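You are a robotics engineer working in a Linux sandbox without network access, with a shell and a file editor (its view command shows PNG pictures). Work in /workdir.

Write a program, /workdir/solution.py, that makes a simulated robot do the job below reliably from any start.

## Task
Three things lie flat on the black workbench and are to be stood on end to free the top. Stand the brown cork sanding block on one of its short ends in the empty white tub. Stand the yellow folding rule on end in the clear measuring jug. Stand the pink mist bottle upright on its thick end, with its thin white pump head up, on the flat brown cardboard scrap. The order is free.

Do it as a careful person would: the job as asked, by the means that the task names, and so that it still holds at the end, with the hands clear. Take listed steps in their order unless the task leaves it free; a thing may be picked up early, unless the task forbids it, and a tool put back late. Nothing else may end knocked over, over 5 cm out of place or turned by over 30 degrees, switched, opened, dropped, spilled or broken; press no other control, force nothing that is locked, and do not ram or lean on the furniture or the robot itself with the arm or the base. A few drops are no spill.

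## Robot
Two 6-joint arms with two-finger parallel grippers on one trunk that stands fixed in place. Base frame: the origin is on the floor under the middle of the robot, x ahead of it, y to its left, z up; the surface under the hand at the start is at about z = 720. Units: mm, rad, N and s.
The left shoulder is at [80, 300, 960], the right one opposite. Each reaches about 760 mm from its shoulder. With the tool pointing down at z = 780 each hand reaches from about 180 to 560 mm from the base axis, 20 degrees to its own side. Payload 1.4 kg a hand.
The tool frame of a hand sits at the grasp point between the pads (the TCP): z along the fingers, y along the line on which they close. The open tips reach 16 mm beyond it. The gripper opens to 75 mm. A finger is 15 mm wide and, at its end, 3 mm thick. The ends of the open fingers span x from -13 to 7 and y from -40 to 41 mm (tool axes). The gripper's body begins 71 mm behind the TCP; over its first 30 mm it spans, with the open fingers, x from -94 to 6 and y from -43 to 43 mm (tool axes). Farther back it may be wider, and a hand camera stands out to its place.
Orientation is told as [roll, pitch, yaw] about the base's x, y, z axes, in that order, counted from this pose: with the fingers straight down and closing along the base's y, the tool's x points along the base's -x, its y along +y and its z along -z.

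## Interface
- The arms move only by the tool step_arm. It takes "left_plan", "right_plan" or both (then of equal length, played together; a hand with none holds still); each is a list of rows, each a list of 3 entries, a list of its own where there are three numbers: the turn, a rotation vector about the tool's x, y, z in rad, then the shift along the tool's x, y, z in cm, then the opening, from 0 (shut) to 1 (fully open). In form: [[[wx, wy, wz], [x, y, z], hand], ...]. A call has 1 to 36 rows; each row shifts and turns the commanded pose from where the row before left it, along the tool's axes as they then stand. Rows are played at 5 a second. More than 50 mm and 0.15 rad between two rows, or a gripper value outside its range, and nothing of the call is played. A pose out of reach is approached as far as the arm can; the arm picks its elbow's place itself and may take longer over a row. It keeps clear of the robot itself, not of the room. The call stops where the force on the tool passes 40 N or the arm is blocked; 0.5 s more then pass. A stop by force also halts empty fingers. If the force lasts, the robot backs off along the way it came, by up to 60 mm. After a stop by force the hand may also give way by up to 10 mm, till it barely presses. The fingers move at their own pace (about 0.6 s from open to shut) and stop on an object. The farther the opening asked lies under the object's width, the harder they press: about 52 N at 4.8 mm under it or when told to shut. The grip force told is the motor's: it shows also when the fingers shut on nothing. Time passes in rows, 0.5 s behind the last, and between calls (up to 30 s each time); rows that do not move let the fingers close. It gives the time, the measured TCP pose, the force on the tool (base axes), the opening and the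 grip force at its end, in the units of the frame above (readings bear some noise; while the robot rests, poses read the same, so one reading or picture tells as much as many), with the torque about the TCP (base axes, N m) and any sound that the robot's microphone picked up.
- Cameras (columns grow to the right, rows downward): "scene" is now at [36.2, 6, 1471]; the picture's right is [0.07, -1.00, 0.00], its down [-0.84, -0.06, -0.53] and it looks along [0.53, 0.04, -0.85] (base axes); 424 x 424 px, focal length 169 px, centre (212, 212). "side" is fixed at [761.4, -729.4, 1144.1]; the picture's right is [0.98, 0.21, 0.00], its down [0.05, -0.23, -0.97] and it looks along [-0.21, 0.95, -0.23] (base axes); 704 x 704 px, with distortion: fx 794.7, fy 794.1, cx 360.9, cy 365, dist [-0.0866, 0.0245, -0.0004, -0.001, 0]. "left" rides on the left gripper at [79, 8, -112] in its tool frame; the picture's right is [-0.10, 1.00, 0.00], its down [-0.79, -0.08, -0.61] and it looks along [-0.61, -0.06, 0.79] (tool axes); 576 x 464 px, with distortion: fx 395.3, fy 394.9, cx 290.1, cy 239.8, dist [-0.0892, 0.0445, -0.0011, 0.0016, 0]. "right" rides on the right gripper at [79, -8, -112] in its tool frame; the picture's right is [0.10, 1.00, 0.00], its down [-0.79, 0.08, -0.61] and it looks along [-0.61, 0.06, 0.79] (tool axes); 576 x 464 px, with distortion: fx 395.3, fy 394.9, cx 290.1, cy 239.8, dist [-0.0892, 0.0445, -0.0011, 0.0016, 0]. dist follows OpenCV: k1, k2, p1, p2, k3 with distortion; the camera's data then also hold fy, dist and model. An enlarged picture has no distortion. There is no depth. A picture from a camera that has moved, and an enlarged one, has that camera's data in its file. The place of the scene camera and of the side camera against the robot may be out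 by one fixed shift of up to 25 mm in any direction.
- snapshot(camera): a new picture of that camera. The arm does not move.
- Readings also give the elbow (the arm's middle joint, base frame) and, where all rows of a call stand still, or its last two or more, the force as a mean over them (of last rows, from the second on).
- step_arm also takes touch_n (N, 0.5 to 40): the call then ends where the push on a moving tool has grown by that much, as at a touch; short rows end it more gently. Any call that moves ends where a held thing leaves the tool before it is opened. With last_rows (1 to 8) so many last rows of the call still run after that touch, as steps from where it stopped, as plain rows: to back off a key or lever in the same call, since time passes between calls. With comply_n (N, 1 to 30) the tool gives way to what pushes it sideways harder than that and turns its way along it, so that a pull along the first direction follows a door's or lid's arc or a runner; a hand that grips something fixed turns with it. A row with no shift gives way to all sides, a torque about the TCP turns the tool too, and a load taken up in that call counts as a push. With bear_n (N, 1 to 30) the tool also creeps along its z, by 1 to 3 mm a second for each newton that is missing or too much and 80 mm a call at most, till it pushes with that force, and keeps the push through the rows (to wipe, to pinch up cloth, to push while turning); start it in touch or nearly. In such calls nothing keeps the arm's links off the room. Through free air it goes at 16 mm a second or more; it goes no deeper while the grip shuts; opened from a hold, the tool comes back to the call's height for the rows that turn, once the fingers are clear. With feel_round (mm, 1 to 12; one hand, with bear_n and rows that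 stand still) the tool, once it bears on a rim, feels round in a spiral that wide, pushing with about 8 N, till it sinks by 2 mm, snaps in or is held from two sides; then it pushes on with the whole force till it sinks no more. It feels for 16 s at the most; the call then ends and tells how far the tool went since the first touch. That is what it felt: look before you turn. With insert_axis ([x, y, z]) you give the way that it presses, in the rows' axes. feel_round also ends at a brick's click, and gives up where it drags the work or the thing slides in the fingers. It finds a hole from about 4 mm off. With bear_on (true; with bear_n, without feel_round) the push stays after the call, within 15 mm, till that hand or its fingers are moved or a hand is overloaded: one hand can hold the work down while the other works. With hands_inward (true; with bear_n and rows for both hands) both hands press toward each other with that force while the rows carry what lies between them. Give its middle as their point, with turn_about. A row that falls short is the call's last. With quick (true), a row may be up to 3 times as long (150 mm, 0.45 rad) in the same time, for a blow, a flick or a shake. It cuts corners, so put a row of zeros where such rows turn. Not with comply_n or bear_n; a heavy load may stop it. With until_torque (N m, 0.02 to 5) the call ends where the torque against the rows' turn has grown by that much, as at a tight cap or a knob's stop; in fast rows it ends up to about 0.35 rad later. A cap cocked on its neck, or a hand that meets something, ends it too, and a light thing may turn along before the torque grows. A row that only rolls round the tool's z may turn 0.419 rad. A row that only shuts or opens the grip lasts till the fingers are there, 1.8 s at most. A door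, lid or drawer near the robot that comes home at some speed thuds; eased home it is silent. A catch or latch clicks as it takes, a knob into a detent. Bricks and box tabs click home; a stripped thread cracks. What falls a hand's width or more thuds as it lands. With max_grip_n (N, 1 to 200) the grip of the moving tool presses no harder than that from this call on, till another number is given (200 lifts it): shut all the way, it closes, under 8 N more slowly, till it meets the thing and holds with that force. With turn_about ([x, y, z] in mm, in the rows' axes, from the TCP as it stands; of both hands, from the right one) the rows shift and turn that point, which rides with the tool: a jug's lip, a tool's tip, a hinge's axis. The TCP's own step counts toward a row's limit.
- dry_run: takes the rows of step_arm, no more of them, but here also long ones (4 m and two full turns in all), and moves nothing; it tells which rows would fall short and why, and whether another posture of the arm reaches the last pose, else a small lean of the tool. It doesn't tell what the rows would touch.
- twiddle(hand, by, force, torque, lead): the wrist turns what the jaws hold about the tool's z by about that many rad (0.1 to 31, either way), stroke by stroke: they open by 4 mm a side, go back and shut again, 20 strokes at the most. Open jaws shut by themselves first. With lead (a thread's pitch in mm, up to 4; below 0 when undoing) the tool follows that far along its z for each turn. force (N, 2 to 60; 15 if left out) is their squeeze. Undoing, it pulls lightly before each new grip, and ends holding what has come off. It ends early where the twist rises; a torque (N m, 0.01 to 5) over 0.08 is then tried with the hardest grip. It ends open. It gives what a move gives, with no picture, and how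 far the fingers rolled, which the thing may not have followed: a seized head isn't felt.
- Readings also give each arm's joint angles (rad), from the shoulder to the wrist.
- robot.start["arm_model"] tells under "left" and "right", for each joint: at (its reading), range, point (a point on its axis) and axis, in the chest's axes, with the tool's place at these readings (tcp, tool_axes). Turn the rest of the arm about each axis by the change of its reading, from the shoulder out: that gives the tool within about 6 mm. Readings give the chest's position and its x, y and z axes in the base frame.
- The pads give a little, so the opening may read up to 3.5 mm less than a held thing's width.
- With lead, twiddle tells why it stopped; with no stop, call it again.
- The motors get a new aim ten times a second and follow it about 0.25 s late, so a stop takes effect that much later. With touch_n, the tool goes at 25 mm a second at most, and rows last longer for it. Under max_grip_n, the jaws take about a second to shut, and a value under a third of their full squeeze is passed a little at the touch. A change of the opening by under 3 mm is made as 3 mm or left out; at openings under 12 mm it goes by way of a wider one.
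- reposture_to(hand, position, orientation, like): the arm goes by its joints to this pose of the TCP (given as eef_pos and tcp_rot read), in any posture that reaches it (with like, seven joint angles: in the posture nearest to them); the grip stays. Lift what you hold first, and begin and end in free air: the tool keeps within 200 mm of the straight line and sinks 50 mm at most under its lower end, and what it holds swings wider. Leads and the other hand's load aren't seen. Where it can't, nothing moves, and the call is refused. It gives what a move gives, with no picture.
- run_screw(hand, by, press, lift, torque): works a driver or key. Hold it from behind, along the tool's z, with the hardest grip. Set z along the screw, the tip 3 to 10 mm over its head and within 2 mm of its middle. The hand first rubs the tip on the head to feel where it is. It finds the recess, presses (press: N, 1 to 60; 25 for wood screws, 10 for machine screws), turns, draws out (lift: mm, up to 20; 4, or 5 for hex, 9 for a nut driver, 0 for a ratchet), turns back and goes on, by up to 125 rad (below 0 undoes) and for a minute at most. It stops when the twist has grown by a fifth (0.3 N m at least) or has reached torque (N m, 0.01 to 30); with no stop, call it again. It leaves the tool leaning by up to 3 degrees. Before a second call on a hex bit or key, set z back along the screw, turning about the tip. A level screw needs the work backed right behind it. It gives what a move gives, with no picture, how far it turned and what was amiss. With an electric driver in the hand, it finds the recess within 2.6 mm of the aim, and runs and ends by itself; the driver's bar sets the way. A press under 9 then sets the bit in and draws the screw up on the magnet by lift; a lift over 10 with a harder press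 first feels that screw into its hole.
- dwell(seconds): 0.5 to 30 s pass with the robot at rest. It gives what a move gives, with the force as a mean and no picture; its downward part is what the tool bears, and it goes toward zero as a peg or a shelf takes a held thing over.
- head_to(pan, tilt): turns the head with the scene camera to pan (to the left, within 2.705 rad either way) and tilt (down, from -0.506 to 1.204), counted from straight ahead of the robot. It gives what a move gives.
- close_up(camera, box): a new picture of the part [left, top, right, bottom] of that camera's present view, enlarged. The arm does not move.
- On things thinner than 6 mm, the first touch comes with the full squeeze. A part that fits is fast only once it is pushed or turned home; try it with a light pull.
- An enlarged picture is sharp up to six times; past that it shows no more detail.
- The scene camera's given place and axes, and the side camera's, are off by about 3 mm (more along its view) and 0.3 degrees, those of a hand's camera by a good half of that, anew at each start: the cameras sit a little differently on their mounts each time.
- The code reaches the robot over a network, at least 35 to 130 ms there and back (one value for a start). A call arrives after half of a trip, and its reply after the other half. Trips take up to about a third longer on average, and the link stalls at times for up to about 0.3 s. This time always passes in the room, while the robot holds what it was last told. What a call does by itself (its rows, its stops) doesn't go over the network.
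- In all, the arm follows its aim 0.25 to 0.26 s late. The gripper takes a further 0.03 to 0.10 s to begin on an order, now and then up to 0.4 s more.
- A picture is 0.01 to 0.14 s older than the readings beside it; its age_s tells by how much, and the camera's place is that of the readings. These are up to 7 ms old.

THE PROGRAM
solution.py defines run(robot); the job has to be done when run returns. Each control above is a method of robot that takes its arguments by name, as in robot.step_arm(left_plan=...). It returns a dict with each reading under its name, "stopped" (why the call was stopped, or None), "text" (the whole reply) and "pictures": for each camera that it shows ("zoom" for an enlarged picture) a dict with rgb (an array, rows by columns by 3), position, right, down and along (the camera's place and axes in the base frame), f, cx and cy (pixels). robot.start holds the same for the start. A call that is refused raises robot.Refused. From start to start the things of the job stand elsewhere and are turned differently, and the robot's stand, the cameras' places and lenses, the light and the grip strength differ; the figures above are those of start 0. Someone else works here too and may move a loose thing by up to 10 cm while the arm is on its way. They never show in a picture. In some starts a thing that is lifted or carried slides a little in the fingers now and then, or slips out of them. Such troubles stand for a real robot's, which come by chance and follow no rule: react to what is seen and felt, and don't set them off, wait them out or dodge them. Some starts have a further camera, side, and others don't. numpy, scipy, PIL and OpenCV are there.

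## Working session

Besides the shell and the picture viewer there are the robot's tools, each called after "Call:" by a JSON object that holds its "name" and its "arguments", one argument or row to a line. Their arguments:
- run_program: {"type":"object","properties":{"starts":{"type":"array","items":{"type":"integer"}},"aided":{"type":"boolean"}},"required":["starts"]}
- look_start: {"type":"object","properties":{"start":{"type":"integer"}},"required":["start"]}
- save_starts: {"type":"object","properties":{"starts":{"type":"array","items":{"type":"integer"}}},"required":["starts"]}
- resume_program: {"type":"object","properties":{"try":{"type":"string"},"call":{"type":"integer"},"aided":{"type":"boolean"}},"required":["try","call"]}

Start 0 reads:
time: 0.0
left_eef_pos: [393.8, 297.5, 892.2]
left_tcp_rot: [-0.007, 0.012, -0.01]
left_force: [0.5, -1.0, 1.1]
left_moment: [-0.01, 0.01, 0.0]
left_width: 75.0
left_grip_force: 0.1
left_joint angles: [0.005, 0.461, 0.0, 1.611, 1.084, 1.564, -0.005]
left_elbow: [197.0, 298.9, 1197.1]
right_eef_pos: [394.2, -299.8, 884.5]
right_tcp_rot: [-0.005, 0.012, 0.009]
right_force: [-0.2, 0.5, 0.0]
right_moment: [0.0, -0.03, 0.02]
right_width: 75.0
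right_grip_force: 0.1
right_joint angles: [0.003, 0.468, 0.0, 1.628, 1.058, 1.578, -0.005]
right_elbow: [199.0, -298.9, 1196.0]
chest position: [0.0, -0.1, 960.1]
chest axes: [[1.0, 0.0, 0.0], [0.0, 1.0, 0.0], [0.0, 0.0, 1.0]]
head pan, tilt: [0.073, 1.009]
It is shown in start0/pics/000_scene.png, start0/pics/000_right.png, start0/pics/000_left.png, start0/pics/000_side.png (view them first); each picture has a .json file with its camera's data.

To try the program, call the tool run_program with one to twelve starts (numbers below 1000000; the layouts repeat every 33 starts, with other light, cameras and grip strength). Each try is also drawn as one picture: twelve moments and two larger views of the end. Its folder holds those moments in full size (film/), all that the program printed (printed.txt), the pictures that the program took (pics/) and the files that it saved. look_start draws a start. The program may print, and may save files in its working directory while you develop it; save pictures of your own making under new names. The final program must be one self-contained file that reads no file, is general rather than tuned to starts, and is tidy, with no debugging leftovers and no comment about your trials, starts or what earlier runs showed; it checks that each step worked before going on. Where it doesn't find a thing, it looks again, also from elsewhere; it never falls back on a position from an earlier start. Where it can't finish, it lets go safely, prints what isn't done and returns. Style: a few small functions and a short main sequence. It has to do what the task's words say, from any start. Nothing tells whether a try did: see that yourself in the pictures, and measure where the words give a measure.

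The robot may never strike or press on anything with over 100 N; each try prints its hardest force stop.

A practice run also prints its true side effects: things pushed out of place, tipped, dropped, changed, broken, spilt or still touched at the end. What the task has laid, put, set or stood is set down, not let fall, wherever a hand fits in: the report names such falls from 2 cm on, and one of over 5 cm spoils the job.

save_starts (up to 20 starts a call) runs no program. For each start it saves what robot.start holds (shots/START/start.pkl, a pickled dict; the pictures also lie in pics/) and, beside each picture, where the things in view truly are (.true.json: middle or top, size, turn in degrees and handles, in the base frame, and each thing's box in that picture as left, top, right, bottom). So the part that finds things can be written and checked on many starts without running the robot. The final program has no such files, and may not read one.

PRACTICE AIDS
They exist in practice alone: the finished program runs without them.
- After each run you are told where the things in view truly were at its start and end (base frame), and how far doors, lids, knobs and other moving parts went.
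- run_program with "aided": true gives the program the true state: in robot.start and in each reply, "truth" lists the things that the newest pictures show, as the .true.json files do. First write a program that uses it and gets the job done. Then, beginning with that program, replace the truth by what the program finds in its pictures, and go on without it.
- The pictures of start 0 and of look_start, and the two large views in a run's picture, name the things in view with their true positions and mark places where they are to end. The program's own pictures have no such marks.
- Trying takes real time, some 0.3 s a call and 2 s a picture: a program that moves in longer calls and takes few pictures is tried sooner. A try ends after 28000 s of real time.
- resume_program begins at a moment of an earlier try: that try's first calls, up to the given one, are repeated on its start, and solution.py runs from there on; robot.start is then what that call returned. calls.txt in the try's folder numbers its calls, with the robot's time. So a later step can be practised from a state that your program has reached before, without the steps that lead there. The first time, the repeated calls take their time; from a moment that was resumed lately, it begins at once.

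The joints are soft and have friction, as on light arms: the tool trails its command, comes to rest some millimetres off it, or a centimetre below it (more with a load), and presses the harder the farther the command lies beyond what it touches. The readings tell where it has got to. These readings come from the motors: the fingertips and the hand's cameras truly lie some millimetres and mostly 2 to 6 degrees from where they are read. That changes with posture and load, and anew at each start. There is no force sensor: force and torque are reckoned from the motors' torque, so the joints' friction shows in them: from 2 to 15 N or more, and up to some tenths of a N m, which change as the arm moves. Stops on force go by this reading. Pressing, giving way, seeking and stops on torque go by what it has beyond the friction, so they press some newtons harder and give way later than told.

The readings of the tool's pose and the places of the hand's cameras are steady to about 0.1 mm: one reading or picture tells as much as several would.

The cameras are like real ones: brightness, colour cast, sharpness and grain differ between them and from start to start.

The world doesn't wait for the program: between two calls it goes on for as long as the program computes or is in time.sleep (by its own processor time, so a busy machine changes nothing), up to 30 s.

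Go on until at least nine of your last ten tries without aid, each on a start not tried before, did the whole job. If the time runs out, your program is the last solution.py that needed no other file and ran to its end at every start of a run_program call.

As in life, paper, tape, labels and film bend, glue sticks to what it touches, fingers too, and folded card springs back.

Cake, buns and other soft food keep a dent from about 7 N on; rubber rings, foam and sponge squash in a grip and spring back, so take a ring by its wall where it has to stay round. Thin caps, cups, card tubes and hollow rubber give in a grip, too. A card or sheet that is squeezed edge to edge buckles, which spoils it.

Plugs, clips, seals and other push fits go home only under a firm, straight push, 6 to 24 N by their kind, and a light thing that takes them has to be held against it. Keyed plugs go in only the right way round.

```bash
cd /workdir; ls -laR . | head -60; cat start0/pics/*.json; python3 -c "import numpy, scipy, cv2, PIL; print(numpy.__version__, scipy.__version__, cv2.__version__, PIL.__version__)"; nproc; free -g
```

```text
.:
total 16
drwxr-xr-x  4 agent agent 4096 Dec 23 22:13 .
drwxr-xr-x 22 root  root  4096 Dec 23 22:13 ..
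drwxr-xr-x  2 agent agent 4096 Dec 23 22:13 pics
drwxr-xr-x  3 agent agent 4096 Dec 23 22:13 start0

./pics:
total 8
drwxr-xr-x 2 agent agent 4096 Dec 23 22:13 .
drwxr-xr-x 4 agent agent 4096 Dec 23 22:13 ..

./start0:
total 12
drwxr-xr-x 3 agent agent 4096 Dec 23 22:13 .
drwxr-xr-x 4 agent agent 4096 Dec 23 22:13 ..
drwxr-xr-x 2 agent agent 4096 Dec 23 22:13 pics

./start0/pics:
total 1504
drwxr-xr-x 2 agent agent   4096 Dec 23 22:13 .
drwxr-xr-x 3 agent agent   4096 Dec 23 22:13 ..
-rw-r--r-- 1 agent agent    276 Jan  1  1970 000_left.json
-rw-r--r-- 1 agent agent 299889 Jan  1  1970 000_left.png
-rw-r--r-- 1 agent agent    276 Jan  1  1970 000_right.json
-rw-r--r-- 1 agent agent 331556 Jan  1  1970 000_right.png
-rw-r--r-- 1 agent agent    193 Jan  1  1970 000_scene.json
-rw-r--r-- 1 agent agent 236574 Jan  1  1970 000_scene.png
-rw-r--r-- 1 agent agent    275 Jan  1  1970 000_side.json
-rw-r--r-- 1 agent agent 639225 Jan  1  1970 000_side.png
{"position": [316.2, 306.4, 1005.4], "right": [0.1055, 0.9944, -0.0079], "down": [0.794, -0.0795, 0.6027], "along": [0.5987, -0.0699, -0.7979], "f": 395.3, "cx": 290.1, "cy": 239.8, "fy": 394.9, "dist": [-0.0892, 0.0445, -0.0011, 0.0016, 0], "model": "radial", "age_s": 0.043}{"position": [317.4, -307.5, 998.4], "right": [-0.1081, 0.9941, -0.0052], "down": [0.7938, 0.0894, 0.6017], "along": [0.5986, 0.0609, -0.7988], "f": 395.3, "cx": 290.1, "cy": 239.8, "fy": 394.9, "dist": [-0.0892, 0.0445, -0.0011, 0.0016, 0], "model": "radial", "age_s": 0.028}{"position": [36.2, 6.0, 1471.0], "right": [0.0729, -0.9973, 0.0], "down": [-0.8439, -0.0616, -0.5329], "along": [0.5315, 0.0388, -0.8462], "f": 169.0, "cx": 212.0, "cy": 212.0, "age_s": 0.036}{"position": [761.4, -729.4, 1144.1], "right": [0.9775, 0.2111, 0.0], "down": [0.0494, -0.2288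, -0.9722], "along": [-0.2052, 0.9503, -0.2341], "f": 794.7, "cx": 360.9, "cy": 365.0, "fy": 794.1, "dist": [-0.0866, 0.0245, -0.0004, -0.001, 0], "model": "radial", "age_s": 0.077}2.3.5 1.16.1 4.12.0 12.3.0
2
               total        used        free      shared  buff/cache   available
Mem:               3           0           3           0           0           3
Swap:              0           0           0
```

View /workdir/start0/pics/000_scene.png

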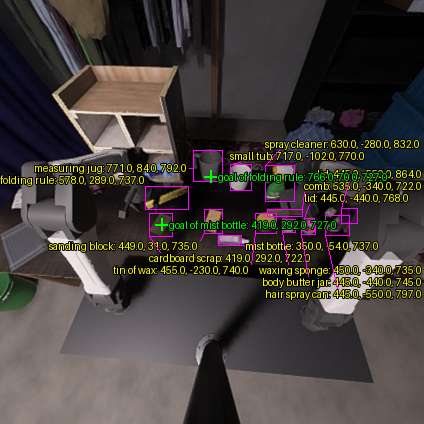

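View /workdir/start0/pics/000_right.png

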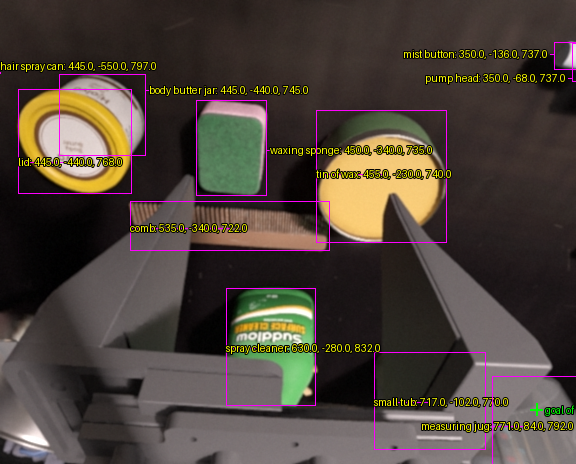

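View /workdir/start0/pics/000_left.png

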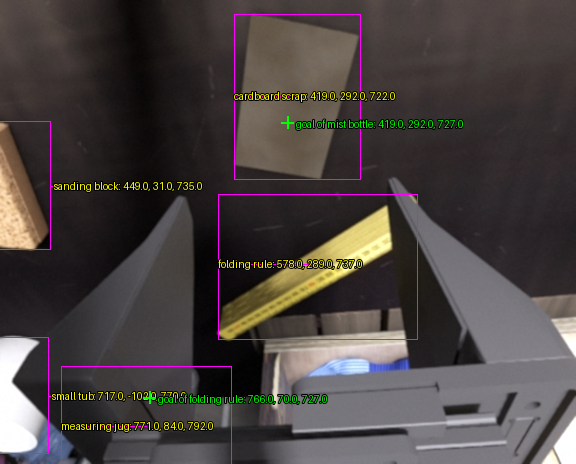

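View /workdir/start0/pics/000_side.png

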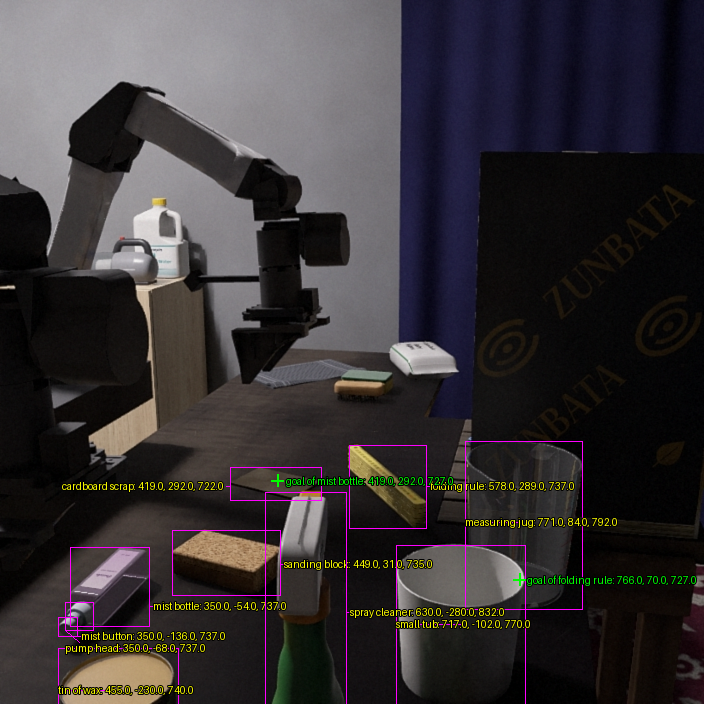

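Call:
{"name": "save_starts", "arguments": {
  "starts": [0,1,2,3,4,5,6,7,8,9,10,11,12,13,14,15,16,17,18,19]
}}

```text
shots/0: start.pkl, pics/000_scene.true.json, pics/000_right.true.json, pics/000_left.true.json, pics/000_side.true.json
shots/1: start.pkl, pics/000_scene.true.json, pics/000_right.true.json, pics/000_left.true.json, pics/000_side.true.json
shots/2: start.pkl, pics/000_scene.true.json, pics/000_right.true.json, pics/000_left.true.json, pics/000_side.true.json
shots/3: start.pkl, pics/000_scene.true.json, pics/000_right.true.json, pics/000_left.true.json, pics/000_side.true.json
shots/4: start.pkl, pics/000_scene.true.json, pics/000_right.true.json, pics/000_left.true.json, pics/000_side.true.json
shots/5: start.pkl, pics/000_scene.true.json, pics/000_right.true.json, pics/000_left.true.json, pics/000_side.true.json
shots/6: start.pkl, pics/000_scene.true.json, pics/000_right.true.json, pics/000_left.true.json, pics/000_side.true.json
shots/7: start.pkl, pics/000_scene.true.json, pics/000_right.true.json, pics/000_left.true.json, pics/000_side.true.json
shots/8: start.pkl, pics/000_scene.true.json, pics/000_right.true.json, pics/000_left.true.json, pics/000_side.true.json
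shots/9: start.pkl, pics/000_scene.true.json, pics/000_right.true.json, pics/000_left.true.json, pics/000_side.true.json
shots/10: start.pkl, pics/000_scene.true.json, pics/000_right.true.json, pics/000_left.true.json, pics/000_side.true.json
shots/11: start.pkl, pics/000_scene.true.json, pics/000_right.true.json, pics/000_left.true.json, pics/000_side.true.json
shots/12: start.pkl, pics/000_scene.true.json, pics/000_right.true.json, pics/000_left.true.json, pics/000_side.true.json
shots/13: start.pkl, pics/000_scene.true.json, pics/000_right.true.json, pics/000_left.true.json, pics/000_side.true.json
shots/14: start.pkl, pics/000_scene.true.json, pics/000_right.true.json, pics/000_left.true.json, pics/000_side.true.json
shots/15: start.pkl, pics/000_scene.true.json, pics/000_right.true.json, pics/000_left.true.json, pics/000_side.true.json
shots/16: start.pkl, pics/000_scene.true.json, pics/000_right.true.json, pics/000_left.true.json, pics/000_side.true.json
shots/17: start.pkl, pics/000_scene.true.json, pics/000_right.true.json, pics/000_left.true.json, pics/000_side.true.json
shots/18: start.pkl, pics/000_scene.true.json, pics/000_right.true.json, pics/000_left.true.json, pics/000_side.true.json
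shots/19: start.pkl, pics/000_scene.true.json, pics/000_right.true.json, pics/000_left.true.json, pics/000_side.true.json
```

Call:
{"name": "save_starts", "arguments": {
  "starts": [20,21,22,23,24,25,26,27,28,29,30,31,32]
}}

```text
shots/20: start.pkl, pics/000_scene.true.json, pics/000_right.true.json, pics/000_left.true.json, pics/000_side.true.json
shots/21: start.pkl, pics/000_scene.true.json, pics/000_right.true.json, pics/000_left.true.json, pics/000_side.true.json
shots/22: start.pkl, pics/000_scene.true.json, pics/000_right.true.json, pics/000_left.true.json, pics/000_side.true.json
shots/23: start.pkl, pics/000_scene.true.json, pics/000_right.true.json, pics/000_left.true.json, pics/000_side.true.json
shots/24: start.pkl, pics/000_scene.true.json, pics/000_right.true.json, pics/000_left.true.json, pics/000_side.true.json
shots/25: start.pkl, pics/000_scene.true.json, pics/000_right.true.json, pics/000_left.true.json, pics/000_side.true.json
shots/26: start.pkl, pics/000_scene.true.json, pics/000_right.true.json, pics/000_left.true.json, pics/000_side.true.json
shots/27: start.pkl, pics/000_scene.true.json, pics/000_right.true.json, pics/000_left.true.json, pics/000_side.true.json
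shots/28: start.pkl, pics/000_scene.true.json, pics/000_right.true.json, pics/000_left.true.json, pics/000_side.true.json
shots/29: start.pkl, pics/000_scene.true.json, pics/000_right.true.json, pics/000_left.true.json, pics/000_side.true.json
shots/30: start.pkl, pics/000_scene.true.json, pics/000_right.true.json, pics/000_left.true.json, pics/000_side.true.json
shots/31: start.pkl, pics/000_scene.true.json, pics/000_right.true.json, pics/000_left.true.json, pics/000_side.true.json
shots/32: start.pkl, pics/000_scene.true.json, pics/000_right.true.json, pics/000_left.true.json, pics/000_side.true.json
```

```bash
cd /workdir; ls shots shots/0 shots/0/pics; cat shots/0/pics/000_scene.true.json; echo; python3 -c "
import pickle
d=pickle.load(open('shots/0/start.pkl','rb'))
for k,v in d.items():
    if k=='pictures':
        for c,p in v.items(): print(c,{a:(b if a!='rgb' else b.shape) for a,b in p.items()})
    else: print(k,repr(v))
"
```

```text
shots:
0
1
10
11
12
13
14
15
16
17
18
19
2
20
21
22
23
24
25
26
27
28
29
3
30
31
32
4
5
6
7
8
9

shots/0:
pics
start.pkl

shots/0/pics:
000_left.json
000_left.png
000_left.true.json
000_right.json
000_right.png
000_right.true.json
000_scene.json
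000_scene.png
000_scene.true.json
000_side.json
000_side.png
000_side.true.json
{"time_s": 0.0, "things": [{"name": "sanding block", "centre": [449.0, 31.0, 735.0], "size": [110.0, 62.0, 30.0], "yaw": 167.0, "tilt": 0, "foot_top_z": [720.0, 750.0], "box": [204, 209, 222, 233]}, {"name": "small tub", "centre": [717.0, -102.0, 770.0], "size": [110.0, 107.0, 100.0], "yaw": -69.0, "tilt": 0, "foot_top_z": [720.0, 820.0], "box": [230, 164, 251, 190]}, {"name": "folding rule", "centre": [578.0, 289.0, 737.0], "size": [235.0, 17.0, 34.0], "yaw": -56.0, "tilt": 0, "foot_top_z": [720.0, 754.0], "box": [145, 186, 188, 209]}, {"name": "measuring jug", "centre": [771.0, 84.0, 792.0], "size": [173.0, 120.0, 145.0], "yaw": 72.0, "tilt": 0, "foot_top_z": [720.0, 865.0], "handles": [[795.0, 160.0, 800.0]], "box": [193, 150, 222, 181]}, {"name": "mist bottle", "centre": [350.0, -54.0, 737.0], "size": [35.0, 35.0, 108.0], "yaw": 0.0, "tilt": 90, "foot_top_z": [720.0, 755.0], "box": [218, 235, 241, 245]}, {"name": "cardboard scrap", "centre": [419.0, 292.0, 722.0], "size": [110.0, 70.0, 4.0], "yaw": -18.0, "tilt": 0, "foot_top_z": [720.0, 724.0], "box": [149, 213, 172, 236]}, {"name": "waxing sponge", "centre": [450.0, -340.0, 735.0], "corners": [[478.0, -359.0, 748.0], [476.0, -319.0, 728.0], [422.0, -321.0, 748.0], [424.0, -361.0, 728.0]], "top_z": 750.0, "box": [282, 219, 295, 232]}, {"name": "tin of wax", "centre": [455.0, -230.0, 740.0], "size": [90.0, 90.0, 40.0], "yaw": -90.0, "tilt": 0, "foot_top_z": [720.0, 760.0], "box": [255, 213, 276, 233]}, {"name": "lid", "centre": [445.0, -440.0, 768.0], "size": [72.0, 72.0, 10.0], "yaw": -90.0, "tilt": 0, "foot_top_z": [763.0, 773.0], "box": [304, 218, 314, 231]}, {"name": "body butter jar", "centre": [445.0, -440.0, 745.0], "size": [64.0,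 64.0, 49.0], "yaw": -90.0, "tilt": 0, "foot_top_z": [720.0, 769.0], "box": [301, 223, 315, 234]}, {"name": "comb", "centre": [535.0, -340.0, 722.0], "size": [175.0, 40.0, 4.0], "yaw": -85.0, "tilt": 0, "foot_top_z": [720.0, 724.0], "box": [267, 209, 302, 216]}, {"name": "mist button", "centre": [350.0, -136.0, 737.0], "handles": [[350.0, -142.0, 737.0]], "moves": "slides", "axis": [0.0, 1.0, 0.0], "now": -0.0, "shut_open": [0.0, 5.0]}, {"name": "pump head", "centre": [350.0, -68.0, 737.0], "size": [22.0, 22.0, 122.0], "yaw": 0.0, "tilt": 90, "foot_top_z": [726.0, 749.0]}, {"name": "spray cleaner", "centre": [630.0, -280.0, 832.0], "size": [99.0, 52.0, 225.0], "yaw": -80.0, "tilt": 0, "foot_top_z": [720.0, 945.0], "box": [265, 165, 294, 201]}, {"name": "lid", "centre": [445.0, -550.0, 864.0], "size": [48.0, 48.0, 43.0], "yaw": -90.0, "tilt": 0, "foot_top_z": [843.0, 886.0], "box": [341, 208, 357, 223]}, {"name": "hair spray can", "centre": [445.0, -550.0, 797.0], "size": [48.0, 48.0, 154.0], "yaw": -90.0, "tilt": 0, "foot_top_z": [720.0, 874.0], "box": [325, 215, 349, 235]}]}
stopped None
text 'time: 0.0\nleft_eef_pos: [393.8, 297.5, 892.2]\nleft_tcp_rot: [-0.007, 0.012, -0.01]\nleft_force: [0.5, -1.0, 1.1]\nleft_moment: [-0.01, 0.01, 0.0]\nleft_width: 75.0\nleft_grip_force: 0.1\nleft_joint angles: [0.005, 0.461, 0.0, 1.611, 1.084, 1.564, -0.005]\nleft_elbow: [197.0, 298.9, 1197.1]\nright_eef_pos: [394.2, -299.8, 884.5]\nright_tcp_rot: [-0.005, 0.012, 0.009]\nright_force: [-0.2, 0.5, 0.0]\nright_moment: [0.0, -0.03, 0.02]\nright_width: 75.0\nright_grip_force: 0.1\nright_joint angles: [0.003, 0.468, 0.0, 1.628, 1.058, 1.578, -0.005]\nright_elbow: [199.0, -298.9, 1196.0]\nchest position: [0.0, -0.1, 960.1]\nchest axes: [[1.0, 0.0, 0.0], [0.0, 1.0, 0.0], [0.0, 0.0, 1.0]]\nhead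 pan, tilt: [0.073, 1.009]'
time 0.0
left_eef_pos [393.8, 297.5, 892.2]
left_tcp_rot [-0.007, 0.012, -0.01]
left_force [0.5, -1.0, 1.1]
left_moment [-0.01, 0.01, 0.0]
left_width 75.0
left_grip_force 0.1
left_joint angles [0.005, 0.461, 0.0, 1.611, 1.084, 1.564, -0.005]
left_elbow [197.0, 298.9, 1197.1]
right_eef_pos [394.2, -299.8, 884.5]
right_tcp_rot [-0.005, 0.012, 0.009]
right_force [-0.2, 0.5, 0.0]
right_moment [0.0, -0.03, 0.02]
right_width 75.0
right_grip_force 0.1
right_joint angles [0.003, 0.468, 0.0, 1.628, 1.058, 1.578, -0.005]
right_elbow [199.0, -298.9, 1196.0]
chest position [0.0, -0.1, 960.1]
chest axes [[1.0, 0.0, 0.0], [0.0, 1.0, 0.0], [0.0, 0.0, 1.0]]
head pan, tilt [0.073, 1.009]
scene {'position': array([  36.2,    6. , 1471. ]), 'right': array([ 0.0729, -0.9973,  0.    ]), 'down': array([-0.8439, -0.0616, -0.5329]), 'along': array([ 0.5315,  0.0388, -0.8462]), 'f': 169.0, 'cx': 212.0, 'cy': 212.0, 'age_s': 0.036, 'rgb': (424, 424, 3)}
right {'position': array([ 317.4, -307.5,  998.4]), 'right': array([-0.1081,  0.9941, -0.0052]), 'down': array([0.7938, 0.0894, 0.6017]), 'along': array([ 0.5986,  0.0609, -0.7988]), 'f': 395.3, 'cx': 290.1, 'cy': 239.8, 'fy': 394.9, 'dist': array([-0.0892,  0.0445, -0.0011,  0.0016,  0.    ]), 'model': 'radial', 'age_s': 0.028, 'rgb': (464, 576, 3)}
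left {'position': array([ 316.2,  306.4, 1005.4]), 'right': array([ 0.1055,  0.9944, -0.0079]), 'down': array([ 0.794 , -0.0795,  0.6027]), 'along': array([ 0.5987, -0.0699, -0.7979]), 'f': 395.3, 'cx': 290.1, 'cy': 239.8, 'fy': 394.9, 'dist': array([-0.0892,  0.0445, -0.0011,  0.0016,  0.    ]), 'model': 'radial', 'age_s': 0.043, 'rgb': (464, 576, 3)}
side {'position': array([ 761.4, -729.4, 1144.1]), 'right': array([0.9775, 0.2111, 0.    ]), 'down': array([ 0.0494, -0.2288, -0.9722]), 'along': array([-0.2052,  0.9503, -0.2341]), 'f': 794.7, 'cx': 360.9, 'cy': 365.0, 'fy': 794.1, 'dist': array([-0.0866,  0.0245, -0.0004, -0.001 ,  0.    ]), 'model': 'radial', 'age_s': 0.077, 'rgb': (704, 704, 3)}
arm_model {'left': {'at': [0.00489, 0.46024, 0.0, 1.61094, 1.08333, 1.56451, -0.00576], 'range': [[-2.58309, 3.01942], [-1.53589, 2.05949], [0.0, 0.0], [0.03491, 3.05433], [-1.53589, 1.53589], [0.03491, 3.10669], [-2.05949, 2.05949]], 'point': [[60.0, 300.0, -40.9], [80.0, 299.9, 0.0], [80.0, 299.9, 0.0], [197.3, 299.3, 236.5], [441.0, 298.1, 171.6], [479.5, 298.0, 97.1], [439.6, 297.9, 62.3]], 'axis': [[0.0, 0.0, -1.0], [0.0048, 1.0, 0.0], [0.0, 0.0, 0.0], [0.0048, 1.0, 0.0], [0.0048, 1.0, 0.0], [0.9999, -0.0048, -0.013], [0.013, 0.0062, 0.9999]], 'slides': [False, False, False, False, False, False, False], 'tcp': [393.9, 297.6, -68.1], 'tool_axes': [[-0.9999, 0.0106, 0.0129], [0.0105, 0.9999, -0.0063], [-0.013, -0.0062, -0.9999]]}, 'right': {'at': [0.00419, 0.46827, 0.0, 1.62857, 1.05749, 1.5769, -0.00436], 'range': [[-2.58309, 3.01942], [-1.53589, 2.05949], [0.0, 0.0], [0.03491, 3.05433], [-1.53589, 1.53589], [0.03491, 3.10669], [-2.05949, 2.05949]], 'point': [[60.0, -300.0, -40.9], [80.0, -299.9, 0.0], [80.0, -299.9, 0.0], [199.2, -299.4, 235.6], [441.2, -298.4, 164.4], [479.7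, -298.2, 89.9], [439.8, -298.6, 55.1]], 'axis': [[0.0, 0.0, 1.0], [-0.0042, 1.0, 0.0], [0.0, 0.0, 0.0], [-0.0042, 1.0, 0.0], [-0.0042, 1.0, 0.0], [-0.9999, -0.0042, 0.0128], [-0.0128, -0.0062, -0.9999]], 'slides': [False, False, False, False, False, False, False], 'tcp': [394.1, -299.8, -75.3], 'tool_axes': [[-0.9999, -0.0086, 0.0128], [-0.0087, 0.9999, -0.0061], [-0.0128, -0.0062, -0.9999]]}}
```

```bash
cd /workdir; cat > tab.py <<'E'
import json,pickle,glob,numpy as np
def truth(s):
    T={}
    for f in sorted(glob.glob(f'shots/{s}/pics/*.true.json')):
        for t in json.load(open(f))['things']:
            T.setdefault(t['name'],t)
    return T
if __name__=='__main__':
  for s in range(33):
    d=pickle.load(open(f'shots/{s}/start.pkl','rb'))
    T=truth(s)
    print('---',s,[k for k in d if k in('scene','side','left','right')], d['left_eef_pos'],d['right_eef_pos'],d['head pan, tilt'],d['chest position'])
    for n in ['sanding block','small tub','folding rule','measuring jug','mist bottle','pump head','mist button','cardboard scrap']:
        t=T.get(n)
        if t: print('  ',n,t['centre'],t.get('size'),t.get('yaw'),t.get('tilt'),t.get('foot_top_z'),t.get('handles',''))
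        else: print('  ',n,'MISSING')
    print('   others:',[(n,t['centre']) for n,t in T.items() if n not in ['sanding block','small tub','folding rule','measuring jug','mist bottle','pump head','mist button','cardboard scrap']])
E
python3 tab.py | head -150
```

```text
--- 0 [] [393.8, 297.5, 892.2] [394.2, -299.8, 884.5] [0.073, 1.009] [0.0, -0.1, 960.1]
   sanding block [449.0, 31.0, 735.0] [110.0, 62.0, 30.0] 167.0 0 [720.0, 750.0] 
   small tub [717.0, -102.0, 770.0] [110.0, 107.0, 100.0] -69.0 0 [720.0, 820.0] 
   folding rule [578.0, 289.0, 737.0] [235.0, 17.0, 34.0] -56.0 0 [720.0, 754.0] 
   measuring jug [771.0, 84.0, 792.0] [173.0, 120.0, 145.0] 72.0 0 [720.0, 865.0] [[795.0, 160.0, 800.0]]
   mist bottle [350.0, -54.0, 737.0] [35.0, 35.0, 108.0] 0.0 90 [720.0, 755.0] 
   pump head [350.0, -68.0, 737.0] [22.0, 22.0, 122.0] 0.0 90 [726.0, 749.0] 
   mist button [350.0, -136.0, 737.0] None None None None [[350.0, -142.0, 737.0]]
   cardboard scrap [419.0, 292.0, 722.0] [110.0, 70.0, 4.0] -18.0 0 [720.0, 724.0] 
   others: [('waxing sponge', [450.0, -340.0, 735.0]), ('tin of wax', [455.0, -230.0, 740.0]), ('lid', [445.0, -440.0, 768.0]), ('body butter jar', [445.0, -440.0, 745.0]), ('comb', [535.0, -340.0, 722.0]), ('spray cleaner', [630.0, -280.0, 832.0]), ('hair spray can', [445.0, -550.0, 797.0])]
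--- 1 [] [397.4, 301.8, 885.4] [396.3, -300.3, 884.4] [0.412, 0.951] [0.1, -0.2, 960.1]
   sanding block [524.0, 107.0, 735.0] [110.0, 62.0, 30.0] 11.0 0 [720.0, 750.0] 
   small tub [463.0, -40.0, 770.0] [110.0, 107.0, 100.0] -89.0 0 [720.0, 820.0] 
   folding rule [426.0, 219.0, 737.0] [235.0, 17.0, 34.0] -2.0 0 [720.0, 754.0] 
   measuring jug [693.0, 129.0, 792.0] [173.0, 120.0, 145.0] 105.0 0 [720.0, 865.0] [[672.0, 207.0, 800.0]]
   mist bottle [350.0, -4.0, 737.0] [35.0, 35.0, 108.0] 0.0 90 [720.0, 755.0] 
   pump head MISSING
   mist button [350.0, -86.0, 737.0] None None None None [[350.0, -92.0, 737.0]]
   cardboard scrap [438.0, 368.0, 722.0] [110.0, 70.0, 4.0] -174.0 0 [720.0, 724.0] 
   others: [('lid', [445.0, -390.0, 768.0]), ('waxing sponge', [450.0, -290.0, 735.0]), ('body butter jar', [445.0, -390.0, 745.0]), ('tin of wax', [455.0, -180.0, 740.0]), ('comb', [535.0, -290.0, 722.0]), ('hair spray can', [445.0, -500.0, 797.0]), ('spray cleaner trigger', [625.0, -200.0, 900.0]), ('spray cleaner', [630.0, -230.0, 832.0])]
--- 2 [] [398.3, 303.2, 887.2] [398.2, -300.0, 885.6] [0.126, 0.89] [0.1, -0.0, 960.0]
   sanding block [568.0, 98.0, 735.0] [110.0, 62.0, 30.0] 39.0 0 [720.0, 750.0] 
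   small tub [749.0, -63.0, 770.0] [110.0, 107.0, 100.0] 8.0 0 [720.0, 820.0] 
   folding rule [573.0, 333.0, 737.0] [235.0, 17.0, 34.0] 91.0 0 [720.0, 754.0] 
   measuring jug [734.0, 70.0, 792.0] [173.0, 120.0, 145.0] 180.0 0 [720.0, 865.0] [[654.0, 70.0, 800.0]]
   mist bottle [400.0, -4.0, 737.0] [35.0, 35.0, 108.0] 0.0 90 [720.0, 755.0] 
   pump head [400.0, -18.0, 737.0] [22.0, 22.0, 122.0] 0.0 90 [726.0, 749.0] 
   mist button [400.0, -86.0, 737.0] None None None None [[400.0, -92.0, 737.0]]
   cardboard scrap [458.0, 334.0, 722.0] [110.0, 70.0, 4.0] -158.0 0 [720.0, 724.0] 
   others: [('lid', [495.0, -390.0, 768.0]), ('waxing sponge', [500.0, -290.0, 735.0]), ('body butter jar', [495.0, -390.0, 745.0]), ('tin of wax', [505.0, -180.0, 740.0]), ('hair spray can', [495.0, -500.0, 797.0]), ('comb', [585.0, -290.0, 722.0]), ('spray cleaner trigger', [675.0, -200.0, 900.0])]
--- 3 [] [398.1, 297.8, 885.5] [398.1, -299.9, 884.3] [0.188, 0.876] [-0.0, 0.2, 960.0]
   sanding block [524.0, 50.0, 735.0] [110.0, 62.0, 30.0] -143.0 0 [720.0, 750.0] 
   small tub [734.0, -93.0, 770.0] [110.0, 107.0, 100.0] 92.0 0 [720.0, 820.0] 
   folding rule [601.0, 319.0, 737.0] [235.0, 17.0, 34.0] -112.0 0 [720.0, 754.0] 
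   measuring jug [722.0, 72.0, 792.0] [173.0, 120.0, 145.0] 12.0 0 [720.0, 865.0] [[801.0, 88.0, 800.0]]
   mist bottle [400.0, -54.0, 737.0] [35.0, 35.0, 108.0] 0.0 90 [720.0, 755.0] 
   pump head [400.0, -68.0, 737.0] [22.0, 22.0, 122.0] 0.0 90 [726.0, 749.0] 
   mist button [400.0, -136.0, 737.0] None None None None [[400.0, -142.0, 737.0]]
   cardboard scrap [475.0, 235.0, 722.0] [110.0, 70.0, 4.0] -106.0 0 [720.0, 724.0] 
   others: [('waxing sponge', [500.0, -340.0, 735.0]), ('tin of wax', [505.0, -230.0, 740.0]), ('lid', [495.0, -440.0, 768.0]), ('body butter jar', [495.0, -440.0, 745.0]), ('comb', [585.0, -340.0, 722.0]), ('spray cleaner trigger', [675.0, -250.0, 900.0]), ('hair spray can', [495.0, -550.0, 797.0])]
--- 4 [] [398.4, 300.7, 885.6] [398.0, -297.9, 884.3] [0.304, 0.873] [0.2, 0.1, 960.0]
   sanding block [427.0, 103.0, 735.0] [110.0, 62.0, 30.0] -72.0 0 [720.0, 750.0] 
   small tub [545.0, -74.0, 770.0] [110.0, 107.0, 100.0] -170.0 0 [720.0, 820.0] 
   folding rule [517.0, 350.0, 737.0] [235.0, 17.0, 34.0] 24.0 0 [720.0, 754.0] 
   measuring jug [711.0, 108.0, 792.0] [173.0, 120.0, 145.0] 48.0 0 [720.0, 865.0] [[765.0, 167.0, 800.0]]
   mist bottle [350.0, -54.0, 737.0] [35.0, 35.0, 108.0] 0.0 90 [720.0, 755.0] 
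   pump head [350.0, -68.0, 737.0] [22.0, 22.0, 122.0] 0.0 90 [726.0, 749.0] 
   mist button [350.0, -136.0, 737.0] None None None None [[350.0, -142.0, 737.0]]
   cardboard scrap [441.0, 224.0, 722.0] [110.0, 70.0, 4.0] 28.0 0 [720.0, 724.0] 
   others: [('waxing sponge', [450.0, -340.0, 735.0]), ('tin of wax', [455.0, -230.0, 740.0]), ('lid', [445.0, -440.0, 768.0]), ('body butter jar', [445.0, -440.0, 745.0]), ('comb', [535.0, -340.0, 722.0]), ('spray cleaner trigger', [625.0, -250.0, 900.0]), ('spray cleaner', [630.0, -280.0, 832.0]), ('hair spray can', [445.0, -550.0, 797.0])]
--- 5 [] [393.5, 300.0, 892.2] [397.0, -302.9, 884.4] [0.204, 0.997] [0.1, 0.2, 959.8]
   sanding block [480.0, 63.0, 735.0] [110.0, 62.0, 30.0] 93.0 0 [720.0, 750.0] 
   small tub [661.0, -40.0, 770.0] [110.0, 107.0, 100.0] -110.0 0 [720.0, 820.0] 
   folding rule [604.0, 428.0, 737.0] [235.0, 17.0, 34.0] 157.0 0 [720.0, 754.0] 
   measuring jug [654.0, 253.0, 792.0] [173.0, 120.0, 145.0] 88.0 0 [720.0, 865.0] [[657.0, 333.0, 800.0]]
   mist bottle [400.0, -4.0, 737.0] [35.0, 35.0, 108.0] 0.0 90 [720.0, 755.0] 
   pump head [400.0, -18.0, 737.0] [22.0, 22.0, 122.0] 0.0 90 [726.0, 749.0] 
   mist button [400.0, -86.0, 737.0] None None None None [[400.0, -92.0, 737.0]]
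   cardboard scrap [457.0, 282.0, 722.0] [110.0, 70.0, 4.0] 156.0 0 [720.0, 724.0] 
   others: [('lid', [495.0, -390.0, 768.0]), ('waxing sponge', [500.0, -290.0, 735.0]), ('body butter jar', [495.0, -390.0, 745.0]), ('tin of wax', [505.0, -180.0, 740.0]), ('hair spray can', [495.0, -500.0, 797.0]), ('comb', [585.0, -290.0, 722.0])]
--- 6 [] [398.3, 301.8, 885.1] [396.7, -302.4, 884.0] [0.164, 0.841] [0.1, -0.1, 959.9]
   sanding block [641.0, 99.0, 735.0] [110.0, 62.0, 30.0] 90.0 0 [720.0, 750.0] 
   small tub [670.0, -104.0, 770.0] [110.0, 107.0, 100.0] -36.0 0 [720.0, 820.0] 
   folding rule [602.0, 367.0, 737.0] [235.0, 17.0, 34.0] -66.0 0 [720.0, 754.0] 
   measuring jug [783.0, 133.0, 792.0] [173.0, 120.0, 145.0] 4.0 0 [720.0, 865.0] [[863.0, 138.0, 800.0]]
   mist bottle [400.0, -54.0, 737.0] [35.0, 35.0, 108.0] 0.0 90 [720.0, 755.0] 
   pump head [400.0, -68.0, 737.0] [22.0, 22.0, 122.0] 0.0 90 [726.0, 749.0] 
   mist button [400.0, -136.0, 737.0] None None None None [[400.0, -142.0, 737.0]]
   cardboard scrap [476.0, 189.0, 722.0] [110.0, 70.0, 4.0] 41.0 0 [720.0, 724.0] 
   others: [('waxing sponge', [500.0, -340.0, 735.0]), ('tin of wax', [505.0, -230.0, 740.0]), ('lid', [495.0, -440.0, 768.0]), ('body butter jar', [495.0, -440.0, 745.0]), ('comb', [585.0, -340.0, 722.0]), ('hair spray can', [495.0, -550.0, 797.0]), ('spray cleaner trigger', [675.0, -250.0, 900.0])]
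--- 7 [] [394.1, 299.3, 887.3] [398.1, -299.6, 884.4] [0.045, 0.785] [0.0, -0.1, 959.9]
   sanding block [493.0, -122.0, 735.0] [110.0, 62.0, 30.0] -152.0 0 [720.0, 750.0] 
   small tub [700.0, -171.0, 770.0] [110.0, 107.0, 100.0] -120.0 0 [720.0, 820.0] 
   folding rule [609.0, 284.0, 737.0] [235.0, 17.0, 34.0] 133.0 0 [720.0, 754.0] 
   measuring jug [707.0, 18.0, 792.0] [173.0, 120.0, 145.0] 18.0 0 [720.0, 865.0] [[783.0, 43.0, 800.0]]
   mist bottle [400.0, -104.0, 737.0] [35.0, 35.0, 108.0] 0.0 90 [720.0, 755.0] 
   pump head [400.0, -118.0, 737.0] [22.0, 22.0, 122.0] 0.0 90 [726.0, 749.0] 
   mist button [400.0, -186.0, 737.0] None None None None [[400.0, -192.0, 737.0]]
   cardboard scrap [447.0, 188.0, 722.0] [110.0, 70.0, 4.0] 13.0 0 [720.0, 724.0] 
   others: [('tin of wax', [505.0, -280.0, 740.0]), ('waxing sponge', [500.0, -390.0, 735.0]), ('lid', [495.0, -490.0, 768.0]), ('body butter jar', [495.0, -490.0, 745.0]), ('comb', [585.0, -390.0, 722.0]), ('spray cleaner trigger', [675.0, -300.0, 900.0]), ('spray cleaner', [680.0, -330.0, 832.0]), ('hair spray can', [495.0, -600.0, 797.0])]
--- 8 [] [398.0, 300.8, 885.8] [398.4, -302.9, 884.5] [0.033, 0.969] [0.1, -0.0, 960.1]
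   sanding block [498.0, -113.0, 735.0] [110.0, 62.0, 30.0] -154.0 0 [720.0, 750.0] 
   small tub [688.0, -208.0, 770.0] [110.0, 107.0, 100.0] 88.0 0 [720.0, 820.0] 
   folding rule [467.0, 266.0, 737.0] [235.0, 17.0, 34.0] 14.0 0 [720.0, 754.0] 
   measuring jug [779.0, -20.0, 792.0] [173.0, 120.0, 145.0] -66.0 0 [720.0, 865.0] [[811.0, -94.0, 800.0]]
   mist bottle [400.0, -104.0, 737.0] [35.0, 35.0, 108.0] 0.0 90 [720.0, 755.0] 
   pump head [400.0, -118.0, 737.0] [22.0, 22.0, 122.0] 0.0 90 [726.0, 749.0] 
   mist button [400.0, -186.0, 737.0] None None None None [[400.0, -192.0, 737.0]]
   cardboard scrap [487.0, 79.0, 722.0] [110.0, 70.0, 4.0] 78.0 0 [720.0, 724.0] 
   others: [('tin of wax', [505.0, -280.0, 740.0]), ('waxing sponge', [500.0, -390.0, 735.0]), ('lid', [495.0, -490.0, 768.0]), ('body butter jar', [495.0, -490.0, 745.0]), ('comb', [585.0, -390.0, 722.0]), ('spray cleaner trigger', [675.0, -300.0, 900.0]), ('spray cleaner', [680.0, -330.0, 832.0]), ('hair spray can', [495.0, -600.0, 797.0])]
--- 9 [] [397.7, 300.6, 886.4] [398.1, -302.8, 884.6] [0.089, 0.998] [-0.1, -0.1, 960.0]
   sanding block [564.0, 57.0, 735.0] [110.0, 62.0, 30.0] 103.0 0 [720.0, 750.0] 
   small tub [565.0, -91.0, 770.0] [110.0, 107.0, 100.0] 152.0 0 [720.0, 820.0] 
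   folding rule [550.0, 328.0, 737.0] [235.0, 17.0, 34.0] -37.0 0 [720.0, 754.0] 
   measuring jug [788.0, 34.0, 792.0] [173.0, 120.0, 145.0] 78.0 0 [720.0, 865.0] [[805.0, 113.0, 800.0]]
   mist bottle [400.0, -54.0, 737.0] [35.0, 35.0, 108.0] 0.0 90 [720.0, 755.0] 
   pump head [400.0, -68.0, 737.0] [22.0, 22.0, 122.0] 0.0 90 [726.0, 749.0] 
   mist button [400.0, -136.0, 737.0] None None None None [[400.0, -142.0, 737.0]]
   cardboard scrap [440.0, 119.0, 722.0] [110.0, 70.0, 4.0] -18.0 0 [720.0, 724.0] 
   others: [('waxing sponge', [500.0, -340.0, 735.0]), ('tin of wax', [505.0, -230.0, 740.0]), ('lid', [495.0, -440.0, 768.0]), ('body butter jar', [495.0, -440.0, 745.0]), ('comb', [585.0, -340.0, 722.0]), ('spray cleaner trigger', [675.0, -250.0, 900.0]), ('hair spray can', [495.0, -550.0, 797.0])]
--- 10 [] [396.6, 302.2, 885.3] [397.1, -302.8, 884.4] [0.105, 0.955] [-0.0, 0.0, 960.1]
   sanding block [610.0, 66.0, 735.0] [110.0, 62.0, 30.0] -27.0 0 [720.0, 750.0] 
   small tub [684.0, -148.0, 770.0] [110.0, 107.0, 100.0] -169.0 0 [720.0, 820.0] 
   folding rule [645.0, 342.0, 737.0] [235.0, 17.0, 34.0] 8.0 0 [720.0, 754.0] 
   measuring jug [798.0, 110.0, 792.0] [173.0, 120.0, 145.0] -172.0 0 [720.0, 865.0] [[718.0, 99.0, 800.0]]
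   mist bottle [450.0, -54.0, 737.0] [35.0, 35.0, 108.0] 0.0 90 [720.0, 755.0] 
   pump head [450.0, -68.0, 737.0] [22.0, 22.0, 122.0] 0.0 90 [726.0, 749.0] 
   mist button [450.0, -136.0, 737.0] None None None None [[450.0, -142.0, 737.0]]
   cardboard scrap [601.0, 229.0, 722.0] [110.0, 70.0, 4.0] -37.0 0 [720.0, 724.0] 
   others: [('waxing sponge', [550.0, -340.0, 735.0]), ('tin of wax', [555.0, -230.0, 740.0]), ('lid', [545.0, -440.0, 768.0]), ('body butter jar', [545.0, -440.0, 745.0]), ('comb', [635.0, -340.0, 722.0]), ('hair spray can', [545.0, -550.0, 797.0]), ('spray cleaner trigger', [725.0, -250.0, 900.0])]
--- 11 [] [398.1, 297.6, 885.4] [398.3, -300.2, 884.4] [0.115, 1.037] [0.1, -0.1, 959.8]
   sanding block [588.0, 28.0, 735.0] [110.0, 62.0, 30.0] -83.0 0 [720.0, 750.0] 
   small tub [635.0, -111.0, 770.0] [110.0, 107.0, 100.0] 105.0 0 [720.0, 820.0] 
   folding rule [526.0, 357.0, 737.0] [235.0, 17.0, 34.0] 173.0 0 [720.0, 754.0] 
   measuring jug [742.0, 105.0, 792.0] [173.0, 120.0, 145.0] -110.0 0 [720.0, 865.0] [[715.0, 30.0, 800.0]]
   mist bottle [350.0, -54.0, 737.0] [35.0, 35.0, 108.0] 0.0 90 [720.0, 755.0] 
   pump head [350.0, -68.0, 737.0] [22.0, 22.0, 122.0] 0.0 90 [726.0, 749.0] 
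   mist button [350.0, -136.0, 737.0] None None None None [[350.0, -142.0, 737.0]]
   cardboard scrap [442.0, 223.0, 722.0] [110.0, 70.0, 4.0] -88.0 0 [720.0, 724.0] 
   others: [('waxing sponge', [450.0, -340.0, 735.0]), ('tin of wax', [455.0, -230.0, 740.0]), ('lid', [445.0, -440.0, 768.0]), ('body butter jar', [445.0, -440.0, 745.0]), ('comb', [535.0, -340.0, 722.0]), ('spray cleaner trigger', [625.0, -250.0, 900.0]), ('spray cleaner', [630.0, -280.0, 832.0])]
--- 12 [] [394.4, 300.2, 887.0] [398.1, -301.0, 884.2] [-0.04, 0.775] [0.1, -0.0, 960.0]
   sanding block [451.0, 55.0, 735.0] [110.0, 62.0, 30.0] 13.0 0 [720.0, 750.0] 
   small tub [756.0, -98.0, 770.0] [110.0, 107.0, 100.0] 114.0 0 [720.0, 820.0] 
   folding rule [578.0, 241.0, 737.0] [235.0, 17.0, 34.0] -89.0 0 [720.0, 754.0] 
   measuring jug [719.0, 94.0, 792.0] [173.0, 120.0, 145.0] 168.0 0 [720.0, 865.0] [[640.0, 111.0, 800.0]]
   mist bottle [400.0, -54.0, 737.0] [35.0, 35.0, 108.0] 0.0 90 [720.0, 755.0] 
   pump head [400.0, -68.0, 737.0] [22.0, 22.0, 122.0] 0.0 90 [726.0, 749.0] 
   mist button [400.0, -136.0, 737.0] None None None None [[400.0, -142.0, 737.0]]
   cardboard scrap [495.0, 195.0, 722.0] [110.0, 70.0, 4.0] -64.0 0 [720.0, 724.0] 
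   others: [('waxing sponge', [500.0, -340.0, 735.0]), ('tin of wax', [505.0, -230.0, 740.0]), ('lid', [495.0, -440.0, 768.0]), ('body butter jar', [495.0, -440.0, 745.0]), ('comb', [585.0, -340.0, 722.0]), ('spray cleaner trigger', [675.0, -250.0, 900.0]), ('hair spray can', [495.0, -550.0, 797.0])]
--- 13 [] [395.2, 301.8, 885.8] [397.5, -301.6, 884.5] [0.19, 0.819] [-0.0, 0.0, 960.1]
   sanding block [607.0, 35.0, 735.0] [110.0, 62.0, 30.0] 27.0 0 [720.0, 750.0] 
   small tub [769.0, -64.0, 770.0] [110.0, 107.0, 100.0] 124.0 0 [720.0, 820.0] 
   folding rule [655.0, 375.0, 737.0] [235.0, 17.0, 34.0] -110.0 0 [720.0, 754.0] 
   measuring jug [793.0, 154.0, 792.0] [173.0, 120.0, 145.0] 167.0 0 [720.0, 865.0] [[714.0, 172.0, 800.0]]
   mist bottle [450.0, -4.0, 737.0] [35.0, 35.0, 108.0] 0.0 90 [720.0, 755.0] 
   pump head [450.0, -18.0, 737.0] [22.0, 22.0, 122.0] 0.0 90 [726.0, 749.0] 
   mist button [450.0, -86.0, 737.0] None None None None [[450.0, -92.0, 737.0]]
   cardboard scrap [487.0, 159.0, 722.0] [110.0, 70.0, 4.0] -176.0 0 [720.0, 724.0] 
   others: [('lid', [545.0, -390.0, 768.0]), ('waxing sponge', [550.0, -290.0, 735.0]), ('body butter jar', [545.0, -390.0, 745.0]), ('tin of wax', [555.0, -180.0, 740.0]), ('hair spray can', [545.0, -500.0, 797.0]), ('comb', [635.0, -290.0, 722.0])]
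--- 14 [] [398.7, 303.1, 885.8] [398.7, -300.6, 884.7] [0.183, 0.887] [0.1, 0.0, 960.1]
   sanding block [500.0, 16.0, 735.0] [110.0, 62.0, 30.0] 92.0 0 [720.0, 750.0] 
   small tub [651.0, -41.0, 770.0] [110.0, 107.0, 100.0] -90.0 0 [720.0, 820.0] 
   folding rule [568.0, 414.0, 737.0] [235.0, 17.0, 34.0] -140.0 0 [720.0, 754.0] 
   measuring jug [735.0, 123.0, 792.0] [173.0, 120.0, 145.0] 174.0 0 [720.0, 865.0] [[656.0, 131.0, 800.0]]
   mist bottle [400.0, -4.0, 737.0] [35.0, 35.0, 108.0] 0.0 90 [720.0, 755.0] 
   pump head [400.0, -18.0, 737.0] [22.0, 22.0, 122.0] 0.0 90 [726.0, 749.0] 
   mist button [400.0, -86.0, 737.0] None None None None [[400.0, -92.0, 737.0]]
   cardboard scrap [432.0, 175.0, 722.0] [110.0, 70.0, 4.0] 106.0 0 [720.0, 724.0] 
   others: [('lid', [495.0, -390.0, 768.0]), ('waxing sponge', [500.0, -290.0, 735.0]), ('body butter jar', [495.0, -390.0, 745.0]), ('tin of wax', [505.0, -180.0, 740.0]), ('hair spray can', [495.0, -500.0, 797.0]), ('comb', [585.0, -290.0, 722.0]), ('spray cleaner trigger', [675.0, -200.0, 900.0])]Traceback (most recent call last):
  File "/workdir/tab.py", line 12, in <module>
    print('---',s,[k for k in d if k in('scene','side','left','right')], d['left_eef_pos'],d['right_eef_pos'],d['head pan, tilt'],d['chest position'])
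    ~~~~~^^^^^^^^^^^^^^^^^^^^^^^^^^^^^^^^^^^^^^^^^^^^^^^^^^^^^^^^^^^^^^^^^^^^^^^^^^^^^^^^^^^^^^^^^^^^^^^^^^^^^^^^^^^^^^^^^^^^^^^^^^^^^^^^^^^^^^^^^^^^^
BrokenPipeError: [Errno 32] Broken pipe
```

```bash
cd /workdir; cat > plot.py <<'E'
import json,pickle,numpy as np,cv2
from tab import truth
W=330;H=300;S=0.26
tiles=[]
for s in range(33):
    T=truth(s); im=np.full((H-90,W,3),255,np.uint8)
    P=lambda x,y:(int(W/2-y*S),int(H-90-(x-150)*S))
    for x in range(200,1000,100): cv2.line(im,P(x,-650),P(x,650),(235,235,235))
    for y in range(-600,700,100): cv2.line(im,P(150,y),P(950,y),(235,235,235) if y else (180,180,180))
    for n,t in T.items():
        if 'size' not in t: continue
        c=t['centre'];a=np.radians(t['yaw']);sz=list(t['size'])
        if t['tilt']==90: sz=[sz[0],sz[2]]
        col={'sanding block':(30,90,160),'small tub':(0,0,0),'folding rule':(0,190,220),'measuring jug':(255,120,0),'mist bottle':(200,100,255),'cardboard scrap':(0,140,0)}.get(n,(150,150,150))
        u=np.array([np.cos(a),np.sin(a)]);v=np.array([-u[1],u[0]])
        if n=='small tub': cv2.circle(im,P(*c[:2]),int(55*S),col);continue
        if n=='measuring jug':
            cc=np.array(c[:2])-u*15; cv2.circle(im,P(*cc),int(60*S),col); cv2.line(im,P(*cc),P(*(cc+u*100)),col);continue
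        pts=[P(*(np.array(c[:2])+u*i*sz[0]/2+v*j*sz[1]/2)) for i,j in((1,1),(1,-1),(-1,-1),(-1,1))]
        cv2.polylines(im,[np.array(pts)],True,col)
    cv2.putText(im,str(s),(3,15),0,0.5,(0,0,255)); cv2.rectangle(im,(0,0),(W-1,H-91),(0,0,0))
    tiles.append(im)
while len(tiles)%5: tiles.append(np.zeros_like(tiles[0]))
cv2.imwrite('layouts.png',np.vstack([np.hstack(tiles[i:i+5]) for i in range(0,len(tiles),5)]))
for n in ['sanding block','small tub','folding rule','measuring jug','mist bottle','cardboard scrap']:
    A=np.array([truth(s)[n]['centre']+truth(s)[n]['size']+[truth(s)[n]['yaw']] for s in range(33) if n in truth(s)])
    print(n,len(A),A.min(0),A.max(0))
print([ (s,list(pickle.load(open(f'shots/{s}/start.pkl','rb'))['pictures'])) for s in range(33) if len(pickle.load(open(f'shots/{s}/start.pkl','rb'))['pictures'])!=4])
print(set(n for s in range(33) for n in truth(s)))
E
python3 plot.py
python3 - <<'E'
import pickle,cv2,numpy as np
ims=[pickle.load(open(f'/workdir/shots/{s}/start.pkl','rb'))['pictures']['scene']['rgb'] for s in range(12)]
print([i.shape for i in ims])
cv2.imwrite('/workdir/m.png',np.vstack([np.hstack([cv2.resize(i,(424,424)) for i in ims[k:k+4]]) for k in (0,4,8)])[:,:,::-1])
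E
```

```text
sanding block 33 [ 423. -152.  735.  110.   62.   30. -167.] [641. 186. 735. 110.  62.  30. 172.]
small tub 33 [ 463. -208.  770.  110.  107.  100. -170.] [769.   2. 770. 110. 107. 100. 180.]
folding rule 33 [ 426.  103.  737.  235.   17.   34. -179.] [677. 447. 737. 235.  17.  34. 173.]
measuring jug 33 [ 638.  -20.  792.  173.  120.  145. -172.] [812. 253. 792. 173. 120. 145. 180.]
mist bottle 33 [ 350. -104.  737.   35.   35.  108.    0.] [450.  -4. 737.  35.  35. 108.   0.]
cardboard scrap 33 [ 389.   79.  722.  110.   70.    4. -176.] [601. 368. 722. 110.  70.   4. 156.]
[]
{'measuring jug', 'mist bottle', 'oil dropper bottle', 'spray cleaner', 'folding rule', 'lid', 'hair spray can', 'spray cleaner trigger', 'mist button', 'cardboard scrap', 'body butter jar', 'small tub', 'pump head', 'tin of wax', 'comb', 'sanding block', 'waxing sponge'}
[(424, 424, 3), (424, 424, 3), (424, 424, 3), (424, 424, 3), (424, 424, 3), (424, 424, 3), (424, 424, 3), (424, 424, 3), (424, 424, 3), (424, 424, 3), (424, 424, 3), (424, 424, 3)]
```

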